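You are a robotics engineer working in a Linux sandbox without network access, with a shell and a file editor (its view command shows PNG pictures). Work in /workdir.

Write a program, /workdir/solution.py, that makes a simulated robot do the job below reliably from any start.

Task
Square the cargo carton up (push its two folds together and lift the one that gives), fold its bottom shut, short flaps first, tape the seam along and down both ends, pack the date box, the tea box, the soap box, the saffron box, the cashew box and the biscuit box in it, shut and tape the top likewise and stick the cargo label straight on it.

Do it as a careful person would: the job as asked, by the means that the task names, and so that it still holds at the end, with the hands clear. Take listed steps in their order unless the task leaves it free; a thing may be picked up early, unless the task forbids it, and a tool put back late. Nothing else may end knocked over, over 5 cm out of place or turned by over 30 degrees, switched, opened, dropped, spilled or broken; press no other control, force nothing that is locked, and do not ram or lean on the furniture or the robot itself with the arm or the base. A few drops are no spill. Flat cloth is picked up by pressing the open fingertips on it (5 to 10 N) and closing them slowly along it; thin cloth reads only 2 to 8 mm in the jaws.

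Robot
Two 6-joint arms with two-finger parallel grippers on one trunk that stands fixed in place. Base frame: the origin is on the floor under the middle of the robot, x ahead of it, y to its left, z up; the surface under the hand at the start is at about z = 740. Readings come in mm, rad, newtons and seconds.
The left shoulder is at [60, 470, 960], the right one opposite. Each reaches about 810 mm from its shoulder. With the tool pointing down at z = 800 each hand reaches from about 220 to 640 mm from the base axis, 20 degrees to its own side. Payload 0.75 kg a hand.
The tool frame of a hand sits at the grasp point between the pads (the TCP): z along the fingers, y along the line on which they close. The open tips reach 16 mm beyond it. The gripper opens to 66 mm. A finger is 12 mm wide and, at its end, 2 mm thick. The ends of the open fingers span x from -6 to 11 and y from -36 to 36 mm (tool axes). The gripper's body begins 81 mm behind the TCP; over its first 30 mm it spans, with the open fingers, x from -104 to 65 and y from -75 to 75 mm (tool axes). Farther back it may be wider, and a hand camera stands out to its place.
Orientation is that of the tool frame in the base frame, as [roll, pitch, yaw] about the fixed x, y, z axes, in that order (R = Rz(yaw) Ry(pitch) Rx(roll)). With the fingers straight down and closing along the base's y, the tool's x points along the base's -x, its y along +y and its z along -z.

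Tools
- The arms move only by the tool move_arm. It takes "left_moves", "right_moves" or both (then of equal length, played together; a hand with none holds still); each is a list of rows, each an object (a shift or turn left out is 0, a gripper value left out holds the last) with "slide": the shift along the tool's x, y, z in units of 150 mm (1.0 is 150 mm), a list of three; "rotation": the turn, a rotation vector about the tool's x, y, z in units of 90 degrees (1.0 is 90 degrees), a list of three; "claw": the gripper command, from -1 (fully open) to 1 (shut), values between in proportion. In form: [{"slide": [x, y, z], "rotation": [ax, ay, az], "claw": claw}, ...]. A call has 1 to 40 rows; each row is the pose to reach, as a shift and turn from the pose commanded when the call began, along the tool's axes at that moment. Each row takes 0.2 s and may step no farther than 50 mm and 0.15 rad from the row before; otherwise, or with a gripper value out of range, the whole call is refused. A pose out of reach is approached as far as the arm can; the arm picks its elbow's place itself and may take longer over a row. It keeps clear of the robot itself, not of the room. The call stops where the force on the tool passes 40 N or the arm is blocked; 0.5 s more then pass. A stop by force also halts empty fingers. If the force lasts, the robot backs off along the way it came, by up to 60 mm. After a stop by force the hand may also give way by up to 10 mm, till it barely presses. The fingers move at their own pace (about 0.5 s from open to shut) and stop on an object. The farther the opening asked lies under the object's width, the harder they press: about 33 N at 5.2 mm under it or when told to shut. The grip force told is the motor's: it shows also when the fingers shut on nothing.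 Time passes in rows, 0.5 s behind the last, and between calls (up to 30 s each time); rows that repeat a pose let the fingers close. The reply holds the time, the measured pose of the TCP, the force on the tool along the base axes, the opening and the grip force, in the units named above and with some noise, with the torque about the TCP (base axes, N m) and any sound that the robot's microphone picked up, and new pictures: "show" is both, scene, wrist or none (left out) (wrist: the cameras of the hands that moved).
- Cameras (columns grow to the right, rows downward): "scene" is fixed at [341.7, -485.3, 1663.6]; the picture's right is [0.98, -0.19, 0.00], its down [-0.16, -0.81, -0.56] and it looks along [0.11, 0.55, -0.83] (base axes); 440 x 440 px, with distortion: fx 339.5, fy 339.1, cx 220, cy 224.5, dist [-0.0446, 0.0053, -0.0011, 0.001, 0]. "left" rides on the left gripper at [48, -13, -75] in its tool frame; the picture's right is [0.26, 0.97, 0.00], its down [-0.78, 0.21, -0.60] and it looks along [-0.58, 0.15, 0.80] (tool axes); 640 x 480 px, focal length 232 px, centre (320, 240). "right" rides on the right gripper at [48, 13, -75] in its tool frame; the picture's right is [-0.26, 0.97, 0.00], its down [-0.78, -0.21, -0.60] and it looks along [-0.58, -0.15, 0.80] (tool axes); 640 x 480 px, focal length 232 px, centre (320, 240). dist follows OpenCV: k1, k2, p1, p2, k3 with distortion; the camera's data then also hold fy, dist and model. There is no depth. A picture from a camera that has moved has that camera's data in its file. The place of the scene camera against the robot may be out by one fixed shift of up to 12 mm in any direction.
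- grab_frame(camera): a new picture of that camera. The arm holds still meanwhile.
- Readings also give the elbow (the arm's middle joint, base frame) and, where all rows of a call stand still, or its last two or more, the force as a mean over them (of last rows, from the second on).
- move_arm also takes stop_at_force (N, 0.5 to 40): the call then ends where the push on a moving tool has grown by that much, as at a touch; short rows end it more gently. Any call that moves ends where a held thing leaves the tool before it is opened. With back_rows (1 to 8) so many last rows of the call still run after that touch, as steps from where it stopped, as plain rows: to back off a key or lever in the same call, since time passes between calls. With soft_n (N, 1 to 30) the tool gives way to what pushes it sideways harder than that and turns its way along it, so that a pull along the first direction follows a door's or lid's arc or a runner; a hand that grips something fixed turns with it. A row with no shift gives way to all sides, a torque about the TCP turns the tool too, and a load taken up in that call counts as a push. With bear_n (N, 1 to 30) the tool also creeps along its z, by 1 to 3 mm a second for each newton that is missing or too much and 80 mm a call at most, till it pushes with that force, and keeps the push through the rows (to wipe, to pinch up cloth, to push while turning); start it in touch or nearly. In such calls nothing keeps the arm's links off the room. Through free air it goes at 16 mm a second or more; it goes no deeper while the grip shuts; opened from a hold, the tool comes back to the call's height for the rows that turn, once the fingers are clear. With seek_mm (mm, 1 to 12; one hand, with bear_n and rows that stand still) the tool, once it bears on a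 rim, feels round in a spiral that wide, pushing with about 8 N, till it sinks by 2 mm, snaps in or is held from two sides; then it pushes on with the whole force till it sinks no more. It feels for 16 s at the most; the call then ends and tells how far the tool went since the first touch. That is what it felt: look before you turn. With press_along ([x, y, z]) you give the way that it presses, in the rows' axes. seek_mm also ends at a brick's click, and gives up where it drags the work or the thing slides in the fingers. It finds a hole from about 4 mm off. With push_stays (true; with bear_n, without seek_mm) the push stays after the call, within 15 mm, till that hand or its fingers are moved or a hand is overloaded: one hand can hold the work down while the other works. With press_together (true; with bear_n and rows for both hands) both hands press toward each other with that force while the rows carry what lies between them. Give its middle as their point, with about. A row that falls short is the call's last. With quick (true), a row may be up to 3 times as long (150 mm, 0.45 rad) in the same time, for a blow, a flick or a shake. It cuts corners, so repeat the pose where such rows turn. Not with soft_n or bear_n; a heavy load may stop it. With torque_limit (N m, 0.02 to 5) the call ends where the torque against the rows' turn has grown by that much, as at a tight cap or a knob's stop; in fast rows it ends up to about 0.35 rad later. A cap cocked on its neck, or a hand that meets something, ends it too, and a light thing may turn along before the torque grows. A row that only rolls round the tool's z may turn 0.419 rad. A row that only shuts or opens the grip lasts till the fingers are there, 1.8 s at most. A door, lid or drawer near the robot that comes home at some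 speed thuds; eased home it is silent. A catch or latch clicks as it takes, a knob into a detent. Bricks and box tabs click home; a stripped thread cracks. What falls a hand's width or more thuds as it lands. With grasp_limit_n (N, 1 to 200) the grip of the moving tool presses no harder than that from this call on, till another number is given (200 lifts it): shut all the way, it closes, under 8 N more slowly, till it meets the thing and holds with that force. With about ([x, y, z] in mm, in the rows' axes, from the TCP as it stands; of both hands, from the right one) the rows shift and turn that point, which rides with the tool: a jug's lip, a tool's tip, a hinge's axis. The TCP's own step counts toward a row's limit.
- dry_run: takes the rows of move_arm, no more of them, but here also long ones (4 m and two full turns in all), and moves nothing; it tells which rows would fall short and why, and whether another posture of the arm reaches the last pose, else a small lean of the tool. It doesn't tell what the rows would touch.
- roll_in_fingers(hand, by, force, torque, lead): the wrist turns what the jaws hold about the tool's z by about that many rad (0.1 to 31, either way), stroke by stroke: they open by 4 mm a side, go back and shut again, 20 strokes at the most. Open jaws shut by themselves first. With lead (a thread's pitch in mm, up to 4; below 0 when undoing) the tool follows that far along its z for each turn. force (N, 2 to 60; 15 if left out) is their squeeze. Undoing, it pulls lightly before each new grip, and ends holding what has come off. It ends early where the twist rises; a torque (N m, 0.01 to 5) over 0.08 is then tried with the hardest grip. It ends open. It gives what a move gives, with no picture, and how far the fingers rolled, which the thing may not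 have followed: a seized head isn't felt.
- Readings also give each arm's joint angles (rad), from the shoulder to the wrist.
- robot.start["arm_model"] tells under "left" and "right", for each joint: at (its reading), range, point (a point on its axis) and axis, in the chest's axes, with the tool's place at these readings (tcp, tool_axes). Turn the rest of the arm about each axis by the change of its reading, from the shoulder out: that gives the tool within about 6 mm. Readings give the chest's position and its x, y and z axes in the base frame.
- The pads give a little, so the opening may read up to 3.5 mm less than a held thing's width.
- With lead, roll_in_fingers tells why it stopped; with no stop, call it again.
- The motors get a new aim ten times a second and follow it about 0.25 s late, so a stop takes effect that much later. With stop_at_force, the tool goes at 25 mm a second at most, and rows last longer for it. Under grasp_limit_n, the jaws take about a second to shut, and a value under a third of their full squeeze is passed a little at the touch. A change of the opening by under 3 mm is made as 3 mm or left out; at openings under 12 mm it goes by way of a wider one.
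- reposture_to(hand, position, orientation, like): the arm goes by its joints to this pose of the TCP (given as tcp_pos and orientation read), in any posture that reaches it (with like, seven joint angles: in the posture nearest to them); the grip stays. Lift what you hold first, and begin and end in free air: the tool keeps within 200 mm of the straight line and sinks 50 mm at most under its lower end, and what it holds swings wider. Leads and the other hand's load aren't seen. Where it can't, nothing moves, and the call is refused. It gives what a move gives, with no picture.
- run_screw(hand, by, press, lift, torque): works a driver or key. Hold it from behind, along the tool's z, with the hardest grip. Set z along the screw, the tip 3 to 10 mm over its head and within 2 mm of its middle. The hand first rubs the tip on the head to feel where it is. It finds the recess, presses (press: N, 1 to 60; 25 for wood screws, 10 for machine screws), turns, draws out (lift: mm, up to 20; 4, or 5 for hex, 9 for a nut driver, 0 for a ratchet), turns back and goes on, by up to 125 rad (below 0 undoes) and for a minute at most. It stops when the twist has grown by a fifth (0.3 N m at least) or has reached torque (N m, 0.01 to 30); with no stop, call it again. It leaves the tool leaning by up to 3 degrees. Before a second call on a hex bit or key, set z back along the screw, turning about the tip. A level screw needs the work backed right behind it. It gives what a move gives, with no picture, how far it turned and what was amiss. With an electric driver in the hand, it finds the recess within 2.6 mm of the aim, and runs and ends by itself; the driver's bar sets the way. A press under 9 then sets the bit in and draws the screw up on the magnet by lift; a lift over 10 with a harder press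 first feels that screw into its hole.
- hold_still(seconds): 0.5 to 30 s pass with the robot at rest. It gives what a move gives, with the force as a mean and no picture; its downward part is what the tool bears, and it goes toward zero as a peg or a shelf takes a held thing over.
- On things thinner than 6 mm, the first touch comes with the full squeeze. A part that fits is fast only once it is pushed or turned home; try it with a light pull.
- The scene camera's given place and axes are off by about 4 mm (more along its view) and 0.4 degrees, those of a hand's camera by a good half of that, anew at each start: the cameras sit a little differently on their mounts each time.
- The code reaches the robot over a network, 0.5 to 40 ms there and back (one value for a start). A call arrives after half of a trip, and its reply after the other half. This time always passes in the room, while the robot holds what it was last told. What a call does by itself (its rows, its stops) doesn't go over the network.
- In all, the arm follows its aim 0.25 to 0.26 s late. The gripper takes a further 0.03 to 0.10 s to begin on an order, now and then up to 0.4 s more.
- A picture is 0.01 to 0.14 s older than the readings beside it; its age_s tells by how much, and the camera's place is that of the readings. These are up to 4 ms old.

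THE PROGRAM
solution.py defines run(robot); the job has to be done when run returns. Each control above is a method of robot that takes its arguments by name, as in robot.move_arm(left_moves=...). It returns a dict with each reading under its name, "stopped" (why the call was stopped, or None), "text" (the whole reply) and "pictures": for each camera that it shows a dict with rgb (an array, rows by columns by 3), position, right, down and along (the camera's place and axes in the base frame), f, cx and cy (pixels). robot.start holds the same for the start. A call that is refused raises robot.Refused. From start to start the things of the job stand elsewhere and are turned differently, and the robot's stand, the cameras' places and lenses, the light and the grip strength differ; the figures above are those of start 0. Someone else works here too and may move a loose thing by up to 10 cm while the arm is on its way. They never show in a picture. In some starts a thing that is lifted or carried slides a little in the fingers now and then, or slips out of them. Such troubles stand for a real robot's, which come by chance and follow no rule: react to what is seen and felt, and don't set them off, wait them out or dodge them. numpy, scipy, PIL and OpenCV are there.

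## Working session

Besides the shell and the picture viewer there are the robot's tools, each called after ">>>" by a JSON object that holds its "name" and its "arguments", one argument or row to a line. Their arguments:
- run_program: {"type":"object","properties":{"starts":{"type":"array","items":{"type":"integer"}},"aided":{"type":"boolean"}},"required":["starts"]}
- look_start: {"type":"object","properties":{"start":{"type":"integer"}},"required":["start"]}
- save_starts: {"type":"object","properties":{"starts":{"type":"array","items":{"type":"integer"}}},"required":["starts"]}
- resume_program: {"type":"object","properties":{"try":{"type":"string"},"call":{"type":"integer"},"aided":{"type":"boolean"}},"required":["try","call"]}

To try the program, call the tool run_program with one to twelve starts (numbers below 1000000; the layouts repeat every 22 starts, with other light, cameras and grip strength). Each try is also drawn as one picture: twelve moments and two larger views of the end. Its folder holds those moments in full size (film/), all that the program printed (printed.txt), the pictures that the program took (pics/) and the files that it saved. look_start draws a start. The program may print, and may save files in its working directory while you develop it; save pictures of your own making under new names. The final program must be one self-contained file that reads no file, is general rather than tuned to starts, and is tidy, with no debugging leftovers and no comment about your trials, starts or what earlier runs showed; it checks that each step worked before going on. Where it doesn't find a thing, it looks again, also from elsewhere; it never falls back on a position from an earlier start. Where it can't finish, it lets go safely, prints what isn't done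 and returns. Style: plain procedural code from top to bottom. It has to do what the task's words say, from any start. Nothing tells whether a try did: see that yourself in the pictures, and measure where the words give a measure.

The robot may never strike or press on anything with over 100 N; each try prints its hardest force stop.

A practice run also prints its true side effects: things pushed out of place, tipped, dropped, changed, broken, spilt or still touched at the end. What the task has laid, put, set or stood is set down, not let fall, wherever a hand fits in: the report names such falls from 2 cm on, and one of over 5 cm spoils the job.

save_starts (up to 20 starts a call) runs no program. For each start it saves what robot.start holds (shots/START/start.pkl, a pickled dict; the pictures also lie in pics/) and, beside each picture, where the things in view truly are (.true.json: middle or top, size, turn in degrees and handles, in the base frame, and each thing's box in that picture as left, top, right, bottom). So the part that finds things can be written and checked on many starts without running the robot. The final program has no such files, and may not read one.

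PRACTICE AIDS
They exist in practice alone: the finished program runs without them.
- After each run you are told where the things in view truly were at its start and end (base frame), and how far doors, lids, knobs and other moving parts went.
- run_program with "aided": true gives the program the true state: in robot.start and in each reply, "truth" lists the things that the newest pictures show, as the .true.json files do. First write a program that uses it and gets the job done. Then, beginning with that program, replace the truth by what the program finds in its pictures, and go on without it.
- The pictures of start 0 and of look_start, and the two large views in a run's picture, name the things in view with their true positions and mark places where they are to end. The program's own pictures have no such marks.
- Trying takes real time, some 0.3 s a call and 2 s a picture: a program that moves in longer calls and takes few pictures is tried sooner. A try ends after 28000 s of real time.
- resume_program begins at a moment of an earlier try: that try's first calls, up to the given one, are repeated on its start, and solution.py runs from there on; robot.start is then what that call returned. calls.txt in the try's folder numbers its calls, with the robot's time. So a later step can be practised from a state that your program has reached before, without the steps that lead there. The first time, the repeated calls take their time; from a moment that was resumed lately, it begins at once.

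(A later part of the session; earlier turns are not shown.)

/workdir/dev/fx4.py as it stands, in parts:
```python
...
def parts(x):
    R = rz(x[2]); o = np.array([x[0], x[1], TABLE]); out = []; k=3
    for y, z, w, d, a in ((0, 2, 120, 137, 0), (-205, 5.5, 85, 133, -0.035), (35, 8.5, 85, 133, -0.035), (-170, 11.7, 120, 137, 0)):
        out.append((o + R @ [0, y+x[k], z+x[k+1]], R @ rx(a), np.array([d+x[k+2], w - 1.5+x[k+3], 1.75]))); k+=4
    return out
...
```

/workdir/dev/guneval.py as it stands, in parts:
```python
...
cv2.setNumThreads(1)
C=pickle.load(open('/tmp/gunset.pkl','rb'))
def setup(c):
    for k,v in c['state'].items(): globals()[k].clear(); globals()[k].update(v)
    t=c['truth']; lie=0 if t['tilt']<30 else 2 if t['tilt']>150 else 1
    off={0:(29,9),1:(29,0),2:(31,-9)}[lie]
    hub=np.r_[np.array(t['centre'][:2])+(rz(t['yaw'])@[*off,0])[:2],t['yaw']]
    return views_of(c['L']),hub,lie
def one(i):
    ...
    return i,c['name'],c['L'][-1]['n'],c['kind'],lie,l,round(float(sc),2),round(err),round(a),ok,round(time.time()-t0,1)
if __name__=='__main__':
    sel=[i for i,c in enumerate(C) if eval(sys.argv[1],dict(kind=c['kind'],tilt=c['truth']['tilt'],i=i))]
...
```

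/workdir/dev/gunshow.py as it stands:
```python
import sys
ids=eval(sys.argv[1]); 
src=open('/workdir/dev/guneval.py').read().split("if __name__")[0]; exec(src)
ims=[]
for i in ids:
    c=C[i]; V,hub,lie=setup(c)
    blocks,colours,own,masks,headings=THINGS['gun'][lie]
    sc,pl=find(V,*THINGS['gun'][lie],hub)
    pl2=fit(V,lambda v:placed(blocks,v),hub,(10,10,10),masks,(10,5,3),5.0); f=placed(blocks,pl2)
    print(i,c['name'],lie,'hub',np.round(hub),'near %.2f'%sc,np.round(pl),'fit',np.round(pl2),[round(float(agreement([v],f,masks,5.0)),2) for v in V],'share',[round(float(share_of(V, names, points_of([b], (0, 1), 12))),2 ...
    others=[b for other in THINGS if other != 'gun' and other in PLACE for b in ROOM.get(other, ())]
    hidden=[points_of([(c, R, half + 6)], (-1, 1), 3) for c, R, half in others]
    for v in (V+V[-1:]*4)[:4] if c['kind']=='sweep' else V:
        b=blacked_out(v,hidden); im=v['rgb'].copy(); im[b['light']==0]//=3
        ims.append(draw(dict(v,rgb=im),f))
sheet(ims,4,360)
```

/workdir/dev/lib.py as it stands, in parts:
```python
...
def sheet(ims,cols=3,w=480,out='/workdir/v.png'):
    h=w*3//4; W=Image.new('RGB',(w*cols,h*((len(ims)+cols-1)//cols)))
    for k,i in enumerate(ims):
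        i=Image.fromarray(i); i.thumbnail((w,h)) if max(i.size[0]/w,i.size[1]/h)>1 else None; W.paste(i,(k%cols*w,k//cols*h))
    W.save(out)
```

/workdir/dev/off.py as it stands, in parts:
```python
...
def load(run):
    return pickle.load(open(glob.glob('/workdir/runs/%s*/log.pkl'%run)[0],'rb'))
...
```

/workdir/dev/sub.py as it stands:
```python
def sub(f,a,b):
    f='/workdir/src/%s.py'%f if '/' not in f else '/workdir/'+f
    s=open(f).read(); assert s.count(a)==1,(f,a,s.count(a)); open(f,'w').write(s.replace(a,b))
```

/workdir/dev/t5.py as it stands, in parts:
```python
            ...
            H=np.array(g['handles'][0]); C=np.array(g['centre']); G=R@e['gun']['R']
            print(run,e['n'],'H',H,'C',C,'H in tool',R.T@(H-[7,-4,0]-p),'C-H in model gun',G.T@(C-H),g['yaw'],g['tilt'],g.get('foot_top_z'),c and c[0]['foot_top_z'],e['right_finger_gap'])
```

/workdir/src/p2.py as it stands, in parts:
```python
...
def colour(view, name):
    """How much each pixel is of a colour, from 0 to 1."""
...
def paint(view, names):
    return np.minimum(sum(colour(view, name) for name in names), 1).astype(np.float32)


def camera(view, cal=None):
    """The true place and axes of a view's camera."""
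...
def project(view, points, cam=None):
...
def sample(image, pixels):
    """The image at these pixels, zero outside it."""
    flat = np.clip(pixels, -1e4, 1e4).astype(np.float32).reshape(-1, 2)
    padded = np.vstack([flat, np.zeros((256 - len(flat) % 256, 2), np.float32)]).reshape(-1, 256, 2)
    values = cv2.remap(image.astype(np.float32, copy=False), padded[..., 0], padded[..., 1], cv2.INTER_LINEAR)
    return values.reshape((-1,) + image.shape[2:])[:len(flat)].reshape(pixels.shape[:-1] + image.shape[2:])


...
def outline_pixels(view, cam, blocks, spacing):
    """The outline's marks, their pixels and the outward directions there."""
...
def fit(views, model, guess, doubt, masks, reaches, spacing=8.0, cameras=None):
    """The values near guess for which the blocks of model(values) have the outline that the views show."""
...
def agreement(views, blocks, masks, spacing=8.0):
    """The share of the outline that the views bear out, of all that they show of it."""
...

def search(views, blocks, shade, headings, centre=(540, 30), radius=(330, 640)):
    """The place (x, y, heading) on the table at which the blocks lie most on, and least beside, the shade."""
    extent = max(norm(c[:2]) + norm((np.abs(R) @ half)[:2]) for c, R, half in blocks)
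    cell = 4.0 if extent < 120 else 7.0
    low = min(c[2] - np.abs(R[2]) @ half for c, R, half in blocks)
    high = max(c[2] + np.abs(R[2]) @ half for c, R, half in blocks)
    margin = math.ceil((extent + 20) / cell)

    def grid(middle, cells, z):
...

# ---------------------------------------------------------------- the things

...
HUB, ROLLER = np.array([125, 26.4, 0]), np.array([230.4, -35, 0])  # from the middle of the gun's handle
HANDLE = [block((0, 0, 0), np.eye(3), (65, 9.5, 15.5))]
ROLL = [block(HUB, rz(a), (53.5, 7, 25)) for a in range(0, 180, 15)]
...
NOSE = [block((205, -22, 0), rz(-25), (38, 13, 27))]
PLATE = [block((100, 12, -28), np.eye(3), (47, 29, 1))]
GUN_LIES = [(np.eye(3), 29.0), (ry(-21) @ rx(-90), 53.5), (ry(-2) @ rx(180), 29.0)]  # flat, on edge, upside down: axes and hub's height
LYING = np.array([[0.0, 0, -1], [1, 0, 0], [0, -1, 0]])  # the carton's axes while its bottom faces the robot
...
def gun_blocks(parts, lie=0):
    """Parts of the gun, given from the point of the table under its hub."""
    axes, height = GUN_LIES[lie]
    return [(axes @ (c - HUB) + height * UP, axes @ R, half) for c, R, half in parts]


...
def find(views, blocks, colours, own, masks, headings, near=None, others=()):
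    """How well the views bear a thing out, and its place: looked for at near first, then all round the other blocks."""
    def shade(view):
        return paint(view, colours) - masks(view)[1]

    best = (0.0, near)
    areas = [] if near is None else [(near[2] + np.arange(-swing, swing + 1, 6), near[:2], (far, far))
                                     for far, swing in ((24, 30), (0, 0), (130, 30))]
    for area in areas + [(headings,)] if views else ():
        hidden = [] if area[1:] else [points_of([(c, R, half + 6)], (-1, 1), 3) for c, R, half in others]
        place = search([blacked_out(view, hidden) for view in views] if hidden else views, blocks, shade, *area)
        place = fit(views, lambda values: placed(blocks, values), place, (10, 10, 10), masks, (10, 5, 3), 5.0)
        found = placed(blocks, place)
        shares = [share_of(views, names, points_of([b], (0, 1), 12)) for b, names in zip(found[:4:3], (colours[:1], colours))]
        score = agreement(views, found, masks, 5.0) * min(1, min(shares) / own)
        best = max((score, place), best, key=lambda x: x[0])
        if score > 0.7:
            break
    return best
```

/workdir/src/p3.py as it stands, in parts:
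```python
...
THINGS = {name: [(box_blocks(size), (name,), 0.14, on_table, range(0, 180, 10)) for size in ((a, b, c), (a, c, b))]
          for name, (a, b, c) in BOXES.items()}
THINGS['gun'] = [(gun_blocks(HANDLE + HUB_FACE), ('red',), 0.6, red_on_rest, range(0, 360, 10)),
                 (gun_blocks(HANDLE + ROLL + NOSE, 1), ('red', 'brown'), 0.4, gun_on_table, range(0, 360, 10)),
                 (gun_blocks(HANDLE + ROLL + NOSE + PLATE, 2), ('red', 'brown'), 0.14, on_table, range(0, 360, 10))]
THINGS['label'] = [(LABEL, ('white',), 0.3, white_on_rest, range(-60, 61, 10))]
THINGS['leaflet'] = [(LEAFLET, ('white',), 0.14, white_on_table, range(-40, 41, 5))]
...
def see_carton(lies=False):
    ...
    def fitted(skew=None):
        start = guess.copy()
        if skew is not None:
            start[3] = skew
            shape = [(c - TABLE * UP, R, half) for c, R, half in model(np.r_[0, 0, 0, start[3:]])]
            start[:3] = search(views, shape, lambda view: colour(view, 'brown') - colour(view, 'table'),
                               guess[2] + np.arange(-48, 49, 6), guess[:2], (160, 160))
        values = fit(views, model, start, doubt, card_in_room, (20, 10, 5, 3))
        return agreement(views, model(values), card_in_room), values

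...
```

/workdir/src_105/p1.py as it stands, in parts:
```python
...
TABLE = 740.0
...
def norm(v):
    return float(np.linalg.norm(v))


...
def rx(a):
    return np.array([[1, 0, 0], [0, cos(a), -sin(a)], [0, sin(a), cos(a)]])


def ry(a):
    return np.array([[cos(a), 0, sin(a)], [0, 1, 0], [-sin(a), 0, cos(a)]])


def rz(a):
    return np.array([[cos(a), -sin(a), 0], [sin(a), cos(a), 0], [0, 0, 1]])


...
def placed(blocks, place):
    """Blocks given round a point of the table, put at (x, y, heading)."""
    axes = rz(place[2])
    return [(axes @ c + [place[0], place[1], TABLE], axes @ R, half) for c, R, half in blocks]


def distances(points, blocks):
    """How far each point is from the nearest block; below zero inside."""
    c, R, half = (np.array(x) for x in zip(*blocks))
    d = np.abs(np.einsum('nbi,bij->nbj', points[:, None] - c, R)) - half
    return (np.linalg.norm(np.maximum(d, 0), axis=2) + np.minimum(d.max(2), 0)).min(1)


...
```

View /workdir/v.png

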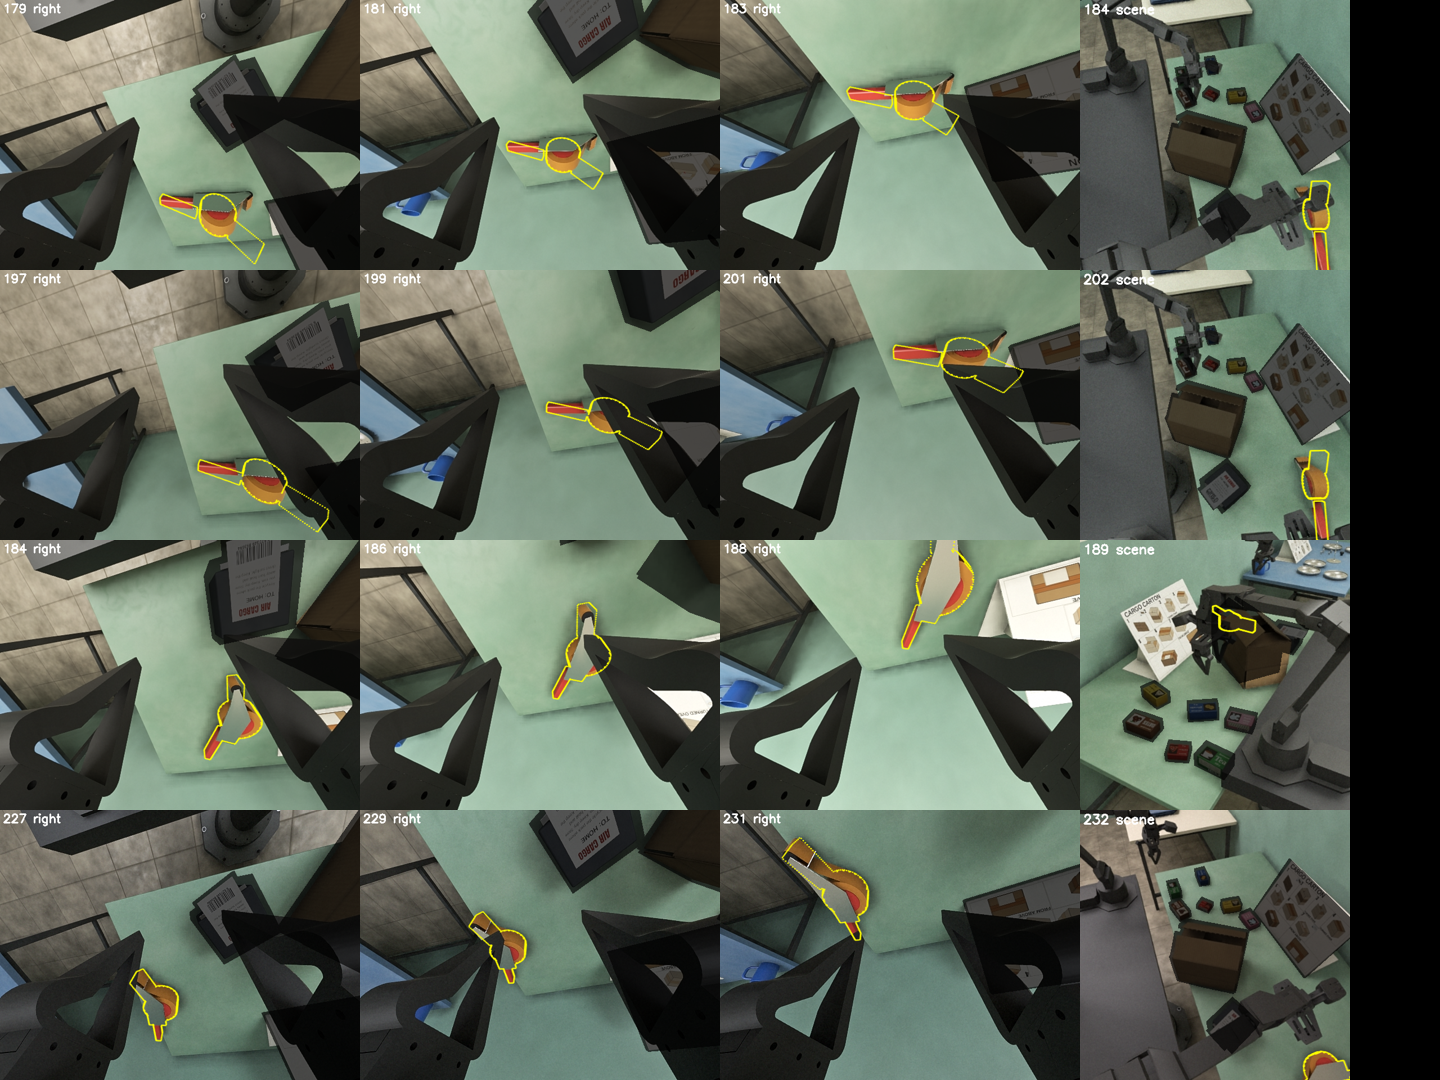

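```bash
cd /workdir && sed -n 1,75p src/p4.py; grep -n "search(\|ON_EDGE\|LIE" src/p[4-9].py dev/*.py | grep -v "^dev/gun" | cut -c1-170
```

```text
# ---------------------------------------------------------------- squaring the carton and standing it up

ON_FLAPS, ON_BOTTOM = TABLE + 136.8, TABLE + 52.5   # the height of the carton's middle
WORK_PLACE, PACK_PLACE = (399, -40, 146), (398, 10, 90)


def drag(name, goal, spots, force, gap=66, rise=0):
    """Slide a thing over the table; spots tells where the fingertips press on it or, with no force, push at it as they rise."""
    start = PLACE[name]

    def press(hand, slant, share, lift=0, push=0):
        way = beside(start, *spots[hand]) - SHOULDER[hand]
        place = start + (goal - start) * share
        axes = tilted(atan2(way[1], way[0]) + (place[2] - start[2]) / 2 + slant[1], slant[0])
        pull = unit(beside(goal, *spots[hand]) - beside(start, *spots[hand])) * min(share, 0.4)
        return at(beside(place, *spots[hand]) + (lift + rise * share) * UP, axes, TIP, push * (pull - UP))

    def cost(hand, slant):
        poses = [press(hand, slant, 0, 50)] + [press(hand, slant, share) for share in (0, 0.25, 0.5, 0.75, 1)]
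        off_pads = 2 * max(0, slant[0] - 35) if name in BOXES else max(0, slant[0] - 52) / 2
        return slant[0] / 50 + off_pads + abs(slant[1]) / 10 + lack_of_room(hand, poses, gap, (name, 'table'))

    choices = [(tilt, swing) for tilt in range(10, 71, 5) for swing in (0, -20, 20)]
    slants = {hand: min(choices, key=lambda slant: cost(hand, slant)) for hand in spots}

    def station(*where):
        return {hand: press(hand, slants[hand], *where) for hand in spots}

    if not come_over(name, {hand: [station(0, 50)[hand], station(0)[hand], station(1)[hand]] for hand in spots}, gap, 25):
        return
    start = PLACE[name]
    glide_both([station(0, 12)], free=True)
    glide_both([station(0), station(0, 0, force)], step=5)
    glide_both([station(0.5, 0, force), station(1, 0, force), station(1), station(1, 12)], step=8)
    glide_both([station(1, 70)], step=20, free=True)
    note_place(name, goal)
    locate(name, list(spots)[-1], shoot('scene', *spots))


def better_place(name, near, cost, turns):
    """The place, not far from near and with a clear way from there, at which a thing costs least to take."""
    def total(goal):
        in_the_way = sum(crowding(blocks_of(name, near + (goal - near) * share), 4, name) for share in (0.3, 0.6, 1))
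        return cost(goal) + abs(goal[2] - near[2]) / 10 + 2 * in_the_way

    return cheapest([near + [x, y, angle] for x in range(-200, 101, 20) for y in range(-120, 121, 20) for angle in turns], near, total, 25)


def left_fold(place, y, z, push=NO_PUSH, tilt=28):
    """Shut fingertips beside the lying carton's left fold."""
    return at(beside(place, 0, 125 + y, z), tilted(place[2] - 90, tilt, -90), TIP, rz(place[2]) @ push)


def right_fold(place, angle, y=0, z=0, push=NO_PUSH):
    """Shut fingertips in the right fold when its wall has risen by angle."""
    point = beside(place, 0, y - 120 - 170 * cos(angle), z + 1.5 + 170 * sin(angle))
    return at(point, tilted(place[2] + 90, np.interp(angle, [0, 90, 140], [26, 42, 36]), 90), TIP, rz(place[2]) @ push)


def pinch(middle, axes, skew, back=0):
    """The left hand's hold on the long bottom flap of side 3."""
    return at(middle + axes @ (side_of(skew, 3)[0] + 112 * UP), axes @ frame((-sin(18), 0, -cos(18)), (1, 0, 0)), (2, 0, back))


def in_the_middle(place):
    """Where the open carton gets to when it is pushed sideways to the middle of the table."""
    return np.r_[beside(place, 0, min(0, 10 - place[1]), 0)[:2], place[2]]


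def squaring_cost(place):
    middle = in_the_middle(place)
    arc = [right_fold(place, 0, -16), right_fold(place, 45), right_fold(place, 88), right_fold(middle, 88), right_fold(middle, 138)]
    cost = crowding(placed(flat_blocks(FLAT_SKEW), place), 10) + crowding(placed(flat_blocks(-45), middle), 10)
    cost += lack_of_room('left', [left_fold(place, 3, 0), left_fold(place, -15, 52, tilt=50)], 0, ('carton', 'table'))
    cost += lack_of_room('right', arc, 0, ('carton', 'table'))
src/p6.py:6:ON_EDGE = 1                                                # its number among the ways that the gun may lie
src/p6.py:12:    return GUN_LIES[LIE['gun']][0] @ ([x, 0, 0] - HUB) + 27 * UP
src/p6.py:27:    return [gun_grasp(place, 50, 40), gun_grasp(place)] + (rolling_over(place)[::2] if LIE['gun'] else [gun_grasp(place, 150)])
src/p6.py:40:    if LIE['gun'] == ON_EDGE:
src/p6.py:87:        if LIE['gun'] != ON_EDGE and gun_grasp_cost(place) > 6:
src/p6.py:89:        if LIE['gun'] == ON_EDGE or norm(goal - place):
src/p6.py:99:        if gap_of('right') > 12 and LIE['gun']:
src/p6.py:246:        return 100 * LIE['gun'] + max(norm(beside(PLACE['gun'], *spot) - beside(home, *spot)) for spot in ((0, 0, 0), -HUB))
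src/p7.py:75:    length, width, height = 2 * THINGS[name][LIE[name]][0][0][2]
dev/dr.py:55:    for g in (ARM,ROOM,PLACE,LIE,CARTON,GUN): g.clear()
dev/harness.py:8:STATE = ('ARM', 'CAL', 'CAST', 'ROOM', 'PLACE', 'LIE', 'CARTON', 'GUN')
dev/t16.py:8:    snap('086',s,'flip'); ROOM.pop('gun',None); LIE.clear(); V=views_of(E); t=truths(L)['red tape gun']
dev/t21.py:6:    snap('086',s,'flip'); ROOM.pop('gun',None); LIE.clear(); V=views_of(E); t=truths(L)['red tape gun']
dev/t22.py:6:    r,s,n0,n1=CASES[k]; L=load(r,s); snap(r,s,'tape1'); ROOM.pop('gun',None); LIE.clear()
dev/t22.py:17:        hub=np.r_[(np.array(t['handles'][0])-g+rz(t['yaw'])@GUN_LIES[lie][0]@HUB)[:2],t['yaw']]
dev/t23.py:7:    hub=np.r_[(np.array(t['handles'][0])-g+rz(t['yaw'])@GUN_LIES[lie][0]@HUB)[:2],t['yaw']]
```

```bash
cd /workdir && cat > /tmp/e.py <<'E'
exec(open('/workdir/dev/sub.py').read())
s=open('/workdir/src/p2.py').read()
a=s.index('def search('); b=s.index('# ---------------------------------------------------------------- the things')
s=s[:a]+'''def matches(views, blocks, shade, headings, centre, radius):
    """By how much the blocks lie more on than beside the shade, at each heading and each cell of the table, and the cells' size."""
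    extent = max(norm(c[:2]) + norm((np.abs(R) @ half)[:2]) for c, R, half in blocks)
    cell = 4.0 if extent < 120 else 7.0
    low = min(c[2] - np.abs(R[2]) @ half for c, R, half in blocks)
    high = max(c[2] + np.abs(R[2]) @ half for c, R, half in blocks)
    margin = math.ceil((extent + 20) / cell)

    def grid(middle, cells, z):
        x, y = np.meshgrid(*(m + cell * np.arange(-n, n + 1) for m, n in zip(middle, cells)), indexing='ij')
        return np.stack([x, y, np.full_like(x, z)], -1)

    heights = np.linspace(low + 1, high - 1, 1 + min(3, int((high - low) / 15)))[::-1]
    plans, scores = [], []
    for z in heights:
        pixels = [project(view, grid(centre, [int(r / cell) + margin for r in radius], TABLE + z)) for view in views]
        seen = sum(sample(1 - 0.9 * colour(view, 'dark'), p) for view, p in zip(views, pixels))
        plans.append((sum(sample(shade(view), p) for view, p in zip(views, pixels)) / (seen + 0.3)).astype(np.float32))
    for angle in headings:
        away = np.array([distances(grid((0, 0), (margin, margin), z).reshape(-1, 3) @ rz(angle), blocks) for z in heights])
        on, beside = away < cell / 2, (away > cell) & (away < 20)
        kernels = (on / on.sum() - 0.5 * beside / beside.sum()).reshape(-1, 2 * margin + 1, 2 * margin + 1).astype(np.float32)
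        scores.append(sum(cv2.filter2D(plan, -1, kernel) for plan, kernel in zip(plans, kernels))[margin:-margin, margin:-margin])
    return np.array(scores), cell


def search(views, parts, headings, centre=(540, 30), radius=(330, 640)):
    """The place (x, y, heading) on the table that best matches all parts, each given as blocks and a shade."""
    scores, cells = zip(*[matches(views, blocks, shade, headings, centre, radius) for blocks, shade in parts])
    best = np.unravel_index(np.argmax(sum(scores)), scores[0].shape)
    return np.r_[centre + cells[0] * (np.array(best[1:]) - np.array(scores[0].shape[1:]) // 2), headings[best[0]]]


'''+s[b:]
open('/workdir/src/p2.py','w').write(s)
sub('p2','''    def shade(view):
        return paint(view, colours) - masks(view)[1]

    best = (0.0, near)
''','''    parts = [(blocks, lambda view: paint(view, colours) - masks(view)[1])]
    if len(colours) > 1:
        parts.append((blocks[:1], lambda view: colour(view, colours[0])))
    best = (0.0, near)
''')
sub('p2',"if hidden else views, blocks, shade, *area)","if hidden else views, parts, *area)")
sub('p3',"""start[:3] = search(views, shape, lambda view: colour(view, 'brown') - colour(view, 'table'),""","""start[:3] = search(views, [(shape, lambda view: colour(view, 'brown') - colour(view, 'table'))],""")
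sub('p2',"GUN_LIES = [(np.eye(3), 29.0), (ry(-21) @ rx(-90), 53.5), (ry(-2) @ rx(180), 29.0)]  # flat, on edge, upside down: axes and hub's height",
"""# the gun's axes and its hub's height when it lies flat, upside down, or on edge in one of three ways
GUN_LIES = [(np.eye(3), 29.0), (ry(-2) @ rx(180), 29.0)] + [(ry(a) @ rx(-90), z) for a, z in ((-21, 53.5), (187, 60.0), (46, 53.5))]""")
sub('p3',"""                 (gun_blocks(HANDLE + ROLL + NOSE, 1), ('red', 'brown'), 0.4, gun_on_table, range(0, 360, 10)),
                 (gun_blocks(HANDLE + ROLL + NOSE + PLATE, 2), ('red', 'brown'), 0.14, on_table, range(0, 360, 10))]
""","""                 (gun_blocks(HANDLE + ROLL + NOSE + PLATE, 1), ('red', 'brown'), 0.14, on_table, range(0, 360, 10))]
THINGS['gun'] += [(gun_blocks(HANDLE + ROLL + NOSE, lie), ('red', 'brown'), 0.4, gun_on_table, range(0, 360, 10)) for lie in (2, 3, 4)]
""")
E
python3 /tmp/e.py; python3 - <<'E'
import re
s=open('/workdir/dev/guneval.py').read()
s=s.replace("""    t=c['truth']; lie=0 if t['tilt']<30 else 2 if t['tilt']>150 else 1
    off={0:(29,9),1:(29,0),2:(31,-9)}[lie]
    hub=np.r_[np.array(t['centre'][:2])+(rz(t['yaw'])@[*off,0])[:2],t['yaw']]
""","""    t=c['truth']; hz=t['handles'][0][2]-740
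    lie=0 if t['tilt']<30 else 1 if t['tilt']>150 else 4 if hz>90 else 3 if c['name']=='105_start110' else 2
    yaw=t['yaw']+180*(lie==3); A=rz(yaw)@GUN_LIES[lie][0]
    hub=np.r_[(np.array(t['handles'][0])+A@(HUB-[20,0,0]))[:2],yaw]
""")
open('/workdir/dev/guneval.py','w').write(s)
import pickle
C=pickle.load(open('/tmp/gunset.pkl','rb'))
seen=set()
for i,c in enumerate(C):
    t=c['truth']; k=(c['name'],round(t['tilt']/30))
    if k not in seen and t['tilt']>30: print(i,c['name'],t['centre'],t['yaw'],t['tilt'],t.get('handles'),t.get('foot_top_z'))
    seen.add(k)
E
cat dev/t23.py | head -12
```

```text
6 089_start53 [620.0, -418.0, 789.0] 119.0 90 [[666.0, -500.0, 772.0]] [676.0, 903.0]
16 091_start67 [567.0, -540.0, 767.0] 157.0 175 [[646.0, -593.0, 760.0]] [725.0, 809.0]
22 091_start68 [543.0, -473.0, 767.0] 119.0 175 [[573.0, -563.0, 760.0]] [725.0, 809.0]
26 091_start70 [554.0, -553.0, 767.0] 152.0 174 [[628.0, -612.0, 758.0]] [721.0, 812.0]
33 091_start77 [489.0, -513.0, 767.0] 112.0 174 [[507.0, -606.0, 758.0]] [721.0, 812.0]
39 091_start78 [565.0, -594.0, 767.0] 146.0 174 [[633.0, -660.0, 758.0]] [721.0, 812.0]
42 092_start80 [612.0, -454.0, 789.0] 107.0 90 [[640.0, -543.0, 772.0]] [676.0, 903.0]
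48 093_start88 [692.0, -429.0, 789.0] 128.0 90 [[749.0, -503.0, 772.0]] [676.0, 903.0]
49 094_start81 [589.0, -246.0, 827.0] 114.0 90 [[610.0, -291.0, 908.0]] [671.0, 983.0]
60 104_start141 [621.0, -454.0, 789.0] 131.0 90 [[682.0, -525.0, 772.0]] [676.0, 903.0]
75 105_start104 [573.0, -455.0, 789.0] 125.0 90 [[626.0, -531.0, 772.0]] [676.0, 903.0]
80 105_start110 [693.0, -411.0, 786.0] 82.0 90 [[680.0, -501.0, 758.0]] [706.0, 865.0]
87 105_start135 [629.0, -322.0, 767.0] 152.0 176 [[703.0, -381.0, 761.0]] [727.0, 808.0]
91 105_start137 [643.0, -481.0, 789.0] 55.0 90 [[589.0, -557.0, 772.0]] [676.0, 903.0]
102 105_start142 [575.0, -388.0, 767.0] 133.0 175 [[626.0, -468.0, 761.0]] [725.0, 809.0]
103 105_start80 [659.0, -431.0, 789.0] 117.0 90 [[701.0, -514.0, 772.0]] [676.0, 903.0]
109 105_start88 [641.0, -512.0, 767.0] 175.0 176 [[732.0, -537.0, 761.0]] [727.0, 808.0]
import sys; exec(open('/workdir/dev/lib.py').read())
for a in sys.argv[1:]: exec(a)
ims=[]
for r,s,n in (('091',69,228),('091',69,666),('091',70,185),('091',69,200),('089',53,184),('091',69,210)):
    L=load(r,s); snap(r,s,'tape1'); g=[e for e in entries(rundir(r,s)+'/log.pkl') if 'snap' in e][-1]['H']['gauge']
    E=[e for e in L if n<=e['n']<=n+1 and 'right' in e['cams']][:1]; V=views_of(E); t=truths([e for e in L if e['n']<=n+1])['red tape gun']; lie=int(round(t['tilt']/90))
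    hub=np.r_[(np.array(t['handles'][0])-g+rz(t['yaw'])@GUN_LIES[lie][0]@HUB)[:2],t['yaw']]
    b,col,own,masks,_=THINGS['gun'][lie]; p=fit(V,lambda v:placed(b,v),hub,(10,10,10),masks,(10,5,3),5.0); f=placed(b,p)
    print(s,n,lie,(p-hub).round(),'agree %.2f'%agreement(V,f,masks,5.0),['%.2f'%share_of(V,c,points_of([x],(0,1),12)) for x,c in zip(f[:4:3],(col[:1],col))])
    ims.append(draw(V[0],f,masks))
sheet(ims,3,560)
```

```bash
cd /workdir && sed -i 's/(46, 53.5)/(52, 53.5)/' src/p2.py && sed -i 's/A@(HUB-\[20,0,0\])/A@HUB/' dev/guneval.py && for r in $(ls runs | cut -c1-3 | sort -u | tail -32); do n=$(ls -d runs/${r}_* | wc -l); echo -n "$r: n=$n emu=$(grep -l DROP runs/${r}_*/out.txt | wc -l) slipped=$(grep -l 'gun slipped\|take_gun.*left the tool' runs/${r}_*/out.txt | wc -l) | "; done; echo; python3 dev/guneval.py "kind=='sweep'"
```

```text
074: n=1 emu=0 slipped=0 | 075: n=1 emu=0 slipped=0 | 076: n=1 emu=0 slipped=0 | 077: n=1 emu=0 slipped=0 | 078: n=1 emu=0 slipped=0 | 079: n=1 emu=0 slipped=0 | 080: n=1 emu=0 slipped=0 | 081: n=10 emu=0 slipped=0 | 082: n=3 emu=0 slipped=0 | 083: n=5 emu=0 slipped=1 | 084: n=5 emu=0 slipped=0 | 085: n=8 emu=0 slipped=2 | 086: n=12 emu=0 slipped=1 | 087: n=3 emu=0 slipped=0 | 088: n=12 emu=0 slipped=1 | 089: n=12 emu=0 slipped=2 | 090: n=12 emu=12 slipped=12 | 091: n=12 emu=12 slipped=8 | 092: n=10 emu=10 slipped=10 | 093: n=5 emu=5 slipped=5 | 094: n=3 emu=3 slipped=3 | 095: n=2 emu=2 slipped=2 | 096: n=12 emu=0 slipped=0 | 097: n=8 emu=8 slipped=3 | 098: n=1 emu=0 slipped=0 | 099: n=12 emu=0 slipped=0 | 100: n=12 emu=0 slipped=2 | 101: n=1 emu=0 slipped=0 | 102: n=1 emu=0 slipped=0 | 103: n=1 emu=0 slipped=0 | 104: n=12 emu=0 slipped=3 | 105: n=8 emu=6 slipped=7 | multiprocessing.pool.RemoteTraceback: 
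"""
Traceback (most recent call last):
  File "/workdir/dev/guneval.py", line 15, in one
    sc,pl,l=recognise('gun',V,None if c['kind']=='sweep' else hub+[8,-8,4])
            ~~~~~~~~~^^^^^^^^^^^^^^^^^^^^^^^^^^^^^^^^^^^^^^^^^^^^^^^^^^^^^^
  File "/workdir/src/p3.py", line 91, in recognise
    score, place = find(views, *THINGS[name][lie], near, others)
                   ~~~~^^^^^^^^^^^^^^^^^^^^^^^^^^^^^^^^^^^^^^^^^
  File "/workdir/src/p2.py", line 357, in find
    place = search([blacked_out(view, hidden) for view in views] if hidden else views, parts, *area)
  File "/workdir/src/p2.py", line 238, in search
    best = np.unravel_index(np.argmax(sum(scores)), scores[0].shape)
                                      ~~~^^^^^^^^
ValueError: operands could not be broadcast together with shapes (36,95,183) (36,165,321) 
"""

The above exception was the direct cause of the following exception:

Traceback (most recent call last):
  File "/workdir/dev/guneval.py", line 21, in <module>
    with Pool(2) as p: R=p.map(one,sel,1)
                         ~~~~~^^^^^^^^^^^
ValueError: operands could not be broadcast together with shapes (36,95,183) (36,165,321) 
```

```bash
cd /workdir && cat > /tmp/e.py <<'E'
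s=open('/workdir/src/p2.py').read()
a=s.index('def matches('); b=s.index('# ---------------------------------------------------------------- the things')
s=s[:a]+'''def search(views, parts, headings, centre=(540, 30), radius=(330, 640)):
    """The place (x, y, heading) on the table at which the blocks of each part lie most on, and least beside, its shade."""
    extent = max(norm(c[:2]) + norm((np.abs(R) @ half)[:2]) for blocks, _ in parts for c, R, half in blocks)
    cell = 4.0 if extent < 120 else 7.0
    margin, cells = math.ceil((extent + 20) / cell), (np.array(radius) / cell).astype(int)

    def grid(middle, counts, z):
        x, y = np.meshgrid(*(m + cell * np.arange(-n, n + 1) for m, n in zip(middle, counts)), indexing='ij')
        return np.stack([x, y, np.full_like(x, z)], -1)

    scores = np.zeros((len(headings), *(2 * cells + 1)))
    for blocks, shade in parts:
        low = min(c[2] - np.abs(R[2]) @ half for c, R, half in blocks)
        high = max(c[2] + np.abs(R[2]) @ half for c, R, half in blocks)
        heights = np.linspace(low + 1, high - 1, 1 + min(3, int((high - low) / 15)))[::-1]
        plans = []
        for z in heights:
            pixels = [project(view, grid(centre, cells + margin, TABLE + z)) for view in views]
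            seen = sum(sample(1 - 0.9 * colour(view, 'dark'), p) for view, p in zip(views, pixels))
            plans.append((sum(sample(shade(view), p) for view, p in zip(views, pixels)) / (seen + 0.3)).astype(np.float32))
        for score, angle in zip(scores, headings):
            away = np.array([distances(grid((0, 0), (margin, margin), z).reshape(-1, 3) @ rz(angle), blocks) for z in heights])
            on, beside = away < cell / 2, (away > cell) & (away < 20)
            kernels = (on / on.sum() - 0.5 * beside / beside.sum()).reshape(-1, 2 * margin + 1, 2 * margin + 1).astype(np.float32)
            score += sum(cv2.filter2D(plan, -1, kernel) for plan, kernel in zip(plans, kernels))[margin:-margin, margin:-margin]
    best = np.unravel_index(np.argmax(scores), scores.shape)
    return np.r_[centre + cell * (best[1:] - cells), headings[best[0]]]


'''+s[b:]
open('/workdir/src/p2.py','w').write(s)
E
python3 /tmp/e.py;  python3 dev/guneval.py "kind=='sweep'"
```

```text
1 084_start14 165 sweep 0 0 0.36 1 0 True 9.5
3 084_start14 173 sweep 0 0 0.5 3 0 True 8.6
5 084_start14 181 sweep 0 1 0.26 52 0 False 8.2
17 091_start67 191 sweep 1 1 0.6 7 -1 True 9.1
19 091_start67 200 sweep 1 0 0.0 283 -147 False 9.4
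24 091_start68 195 sweep 1 1 0.58 3 0 True 8.8
27 091_start70 172 sweep 1 1 0.57 8 1 True 8.6
29 091_start70 181 sweep 1 2 0.09 41 -24 False 9.5
36 091_start77 181 sweep 1 1 0.56 4 -1 True 10.7
37 091_start77 188 sweep 1 1 0.56 3 -2 True 9.1
50 094_start81 177 sweep 4 4 0.54 8 -8 True 10.8
52 094_start81 186 sweep 4 4 0.6 12 -3 True 11.2
54 094_start81 195 sweep 4 2 0.28 4 118 False 10.7
81 105_start110 184 sweep 3 3 0.59 8 -1 True 10.7
83 105_start110 193 sweep 3 3 0.55 9 -1 True 9.8
85 105_start110 202 sweep 3 3 0.58 7 -1 True 8.8
87 105_start135 189 sweep 1 1 0.55 6 -1 True 8.9
89 105_start135 198 sweep 1 1 0.5 6 -1 True 9.7
90 105_start135 205 sweep 1 1 0.51 4 -2 True 8.8
n 34 good>.6 15 good>.42 29 wrong>.42 0 wrong>.6 0 time 8.7
```

```bash
cd /workdir && python3 dev/guneval.py "kind=='near'"
```

```text
9 089_start55 59 near 0 0 0.0 409 112 False 11.7
11 089_start55 68 near 0 0 0.0 290 112 False 10.6
13 089_start55 77 near 0 0 0.0 272 112 False 10.9
16 091_start67 184 near 1 1 0.46 10 -2 True 11.2
18 091_start67 193 near 1 1 0.46 37 6 False 10.9
20 091_start67 203 near 1 0 0.0 331 -157 False 10.8
22 091_start68 181 near 1 1 0.28 2 0 True 11.3
26 091_start70 165 near 1 1 0.2 6 1 True 11.2
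28 091_start70 174 near 1 2 0.39 87 19 False 11.4
30 091_start70 183 near 1 1 0.58 6 -2 True 11.1
33 091_start77 165 near 1 1 0.45 3 -1 True 11.2
35 091_start77 174 near 1 1 0.11 4 -2 True 11.8
49 094_start81 170 near 4 0 0.0 456 -64 False 13.0
51 094_start81 179 near 4 0 0.0 124 126 False 10.7
80 105_start110 177 near 3 3 0.55 3 -1 True 11.4
82 105_start110 186 near 3 3 0.51 3 -1 True 11.3
84 105_start110 195 near 3 3 0.5 4 -1 True 12.3
88 105_start135 191 near 1 2 0.15 97 -32 False 12.6
102 105_start142 182 near 1 1 0.14 9 0 True 11.6
109 105_start88 183 near 1 1 0.5 6 0 True 11.1
111 105_start88 213 near 1 1 0.52 6 0 True 11.6
113 105_start88 225 near 1 1 0.48 4 -1 True 12.6
n 81 good>.6 59 good>.42 68 wrong>.42 1 wrong>.6 0 time 5.6
```

```bash
cd /workdir && python3 dev/gunshow.py "[9,16,18,20,22,26,28,30,33,35,49,51,80,82,88,102,109,111,113,84]"
```

```text
9 089_start55 0 hub [ 615. -340.   68.] near 0.00 [673.  65. 180.] fit [ 615. -340.   68.] [0.0] share [0.0, 0.0]
16 091_start67 1 hub [ 541. -520.  157.] near 0.54 [ 533. -519.  155.] fit [ 533. -519.  155.] [0.79] share [0.68, 0.1]
18 091_start67 1 hub [ 541. -520.  157.] near 0.54 [ 524. -519.  156.] fit [ 524. -519.  156.] [0.54] share [0.37, 0.34]
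20 091_start67 1 hub [ 541. -520.  157.] near 0.00 [ 309. -474.  140.] fit [ 541. -520.  157.] [0.0] share [0.0, 0.0]
22 091_start68 1 hub [ 536. -441.  119.] near 0.34 [ 534. -440.  119.] fit [ 534. -440.  119.] [0.67] share [0.68, 0.07]
26 091_start70 1 hub [ 530. -530.  152.] near 0.42 [ 532. -534.  152.] fit [ 524. -532.  153.] [0.56] share [0.64, 0.06]
28 091_start70 1 hub [ 530. -530.  152.] near 0.26 [ 509. -470.  175.] fit [ 528. -524.  151.] [0.6] share [0.0, 0.57]
30 091_start70 1 hub [ 530. -530.  152.] near 0.64 [ 524. -528.  151.] fit [ 524. -528.  151.] [0.64] share [0.58, 0.17]
33 091_start77 1 hub [ 485. -480.  112.] near 0.54 [ 483. -478.  111.] fit [ 483. -478.  111.] [0.54] share [0.63, 0.16]
35 091_start77 1 hub [ 485. -480.  112.] near 0.16 [ 483. -477.  110.] fit [ 483. -477.  110.] [0.54] share [0.67, 0.04]
49 094_start81 4 hub [ 587. -240.  114.] near 0.00 [841. 114. 240.] fit [ 583. -234.  116.] [0.78] share [0.0, 0.0]
51 094_start81 4 hub [ 587. -240.  114.] near 0.00 [ 701. -551.  180.] fit [ 587. -240.  114.] [0.03] share [0.0, 0.0]
80 105_start110 3 hub [ 697. -381.  262.] near 0.60 [ 700. -382.  261.] fit [ 700. -382.  261.] [0.6] share [0.81, 0.88]
82 105_start110 3 hub [ 697. -381.  262.] near 0.56 [ 700. -382.  261.] fit [ 700. -382.  261.] [0.56] share [0.85, 0.89]
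88 105_start135 1 hub [ 605. -299.  152.] near 0.18 [ 600. -294.  151.] fit [ 600. -294.  151.] [0.67] share [0.69, 0.04]
102 105_start142 1 hub [ 560. -359.  133.] near 0.19 [ 551. -361.  133.] fit [ 551. -361.  133.] [0.71] share [0.7, 0.04]
109 105_start88 1 hub [ 610. -500.  175.] near 0.55 [ 606. -504.  175.] fit [ 606. -504.  175.] [0.55] share [0.64, 0.22]
111 105_start88 1 hub [ 619. -530.  170.] near 0.57 [ 615. -534.  170.] fit [ 615. -534.  170.] [0.57] share [0.61, 0.22]
113 105_start88 1 hub [ 619. -539.  169.] near 0.53 [ 616. -542.  168.] fit [ 616. -542.  168.] [0.53] share [0.63, 0.23]
84 105_start110 3 hub [ 697. -381.  262.] near 0.55 [ 700. -381.  261.] fit [ 700. -381.  261.] [0.55] share [0.85, 0.88]
```

View /workdir/v.png

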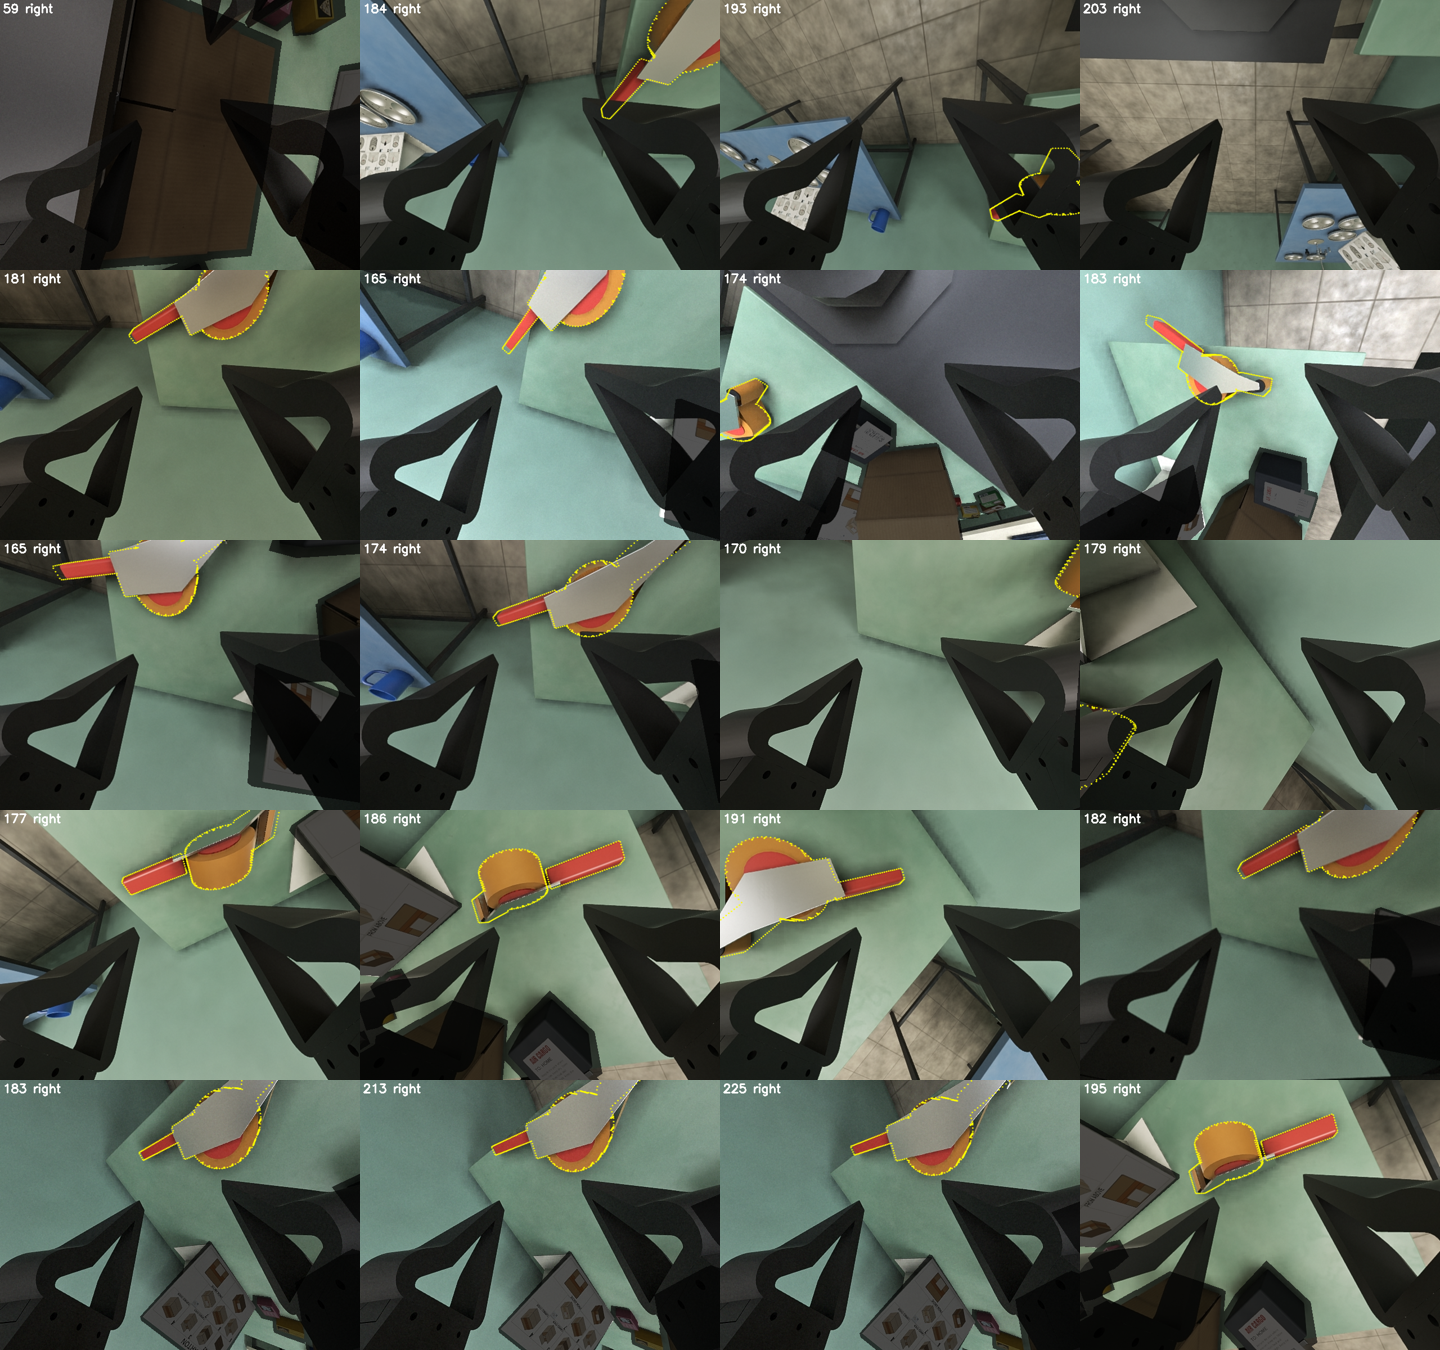

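```bash
cd /workdir && cat > dev/gunmask.py <<'E'
import sys
ids=eval(sys.argv[1]); 
src=open('/workdir/dev/guneval.py').read().split("if __name__")[0]; exec(src)
ims=[]
for i in ids:
    i,k=i if isinstance(i,tuple) else (i,0)
    c=C[i]; V,hub,lie=setup(c); v=V[k]
    blocks,colours,own,masks,headings=THINGS['gun'][lie]
    pl2=fit([v],lambda v:placed(blocks,v),hub,(10,10,10),masks,(10,5,3),5.0); f=placed(blocks,pl2)
    inside,outside=masks(v); _,px,nm=outline_pixels(v,camera(v),f,5.0); a,b=px-3.5*nm,px+3.5*nm
    w1,w2=sample(outside-colour(v,'dark'),a),sample(inside,b)
    im=(v['rgb']*0.75+np.stack([inside*60,0*inside,outside*60],-1)).astype(np.uint8)
    ok=(px>0).all(1)&(px<[640,480]).all(1); m=px[ok].mean(0); Z=2; h=130
    x0,y0=int(np.clip(m[0]-173,0,640-346)),int(np.clip(m[1]-h,0,480-2*h)); im=cv2.resize(im[y0:y0+2*h,x0:x0+346],None,fx=Z,fy=Z)
    for p,u,w in zip(px,w1,w2):
        if abs(p).max()<2000: cv2.circle(im,(int((p[0]-x0)*Z),int((p[1]-y0)*Z)),2,(255,0,255) if u>.5 else (255,255,255) if w>.5 else (0,255,0),-1)
    cv2.putText(im,'%d %.2f'%(i,agreement([v],f,masks,5.0)),(5,22),0,0.8,(255,255,0),2); ims.append(im)
sheet(ims,3,500)
E
python3 dev/gunmask.py "[109,33,35,88,30,82,(27,1),(87,1),(36,1)]"
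```

```text
(no output)
```

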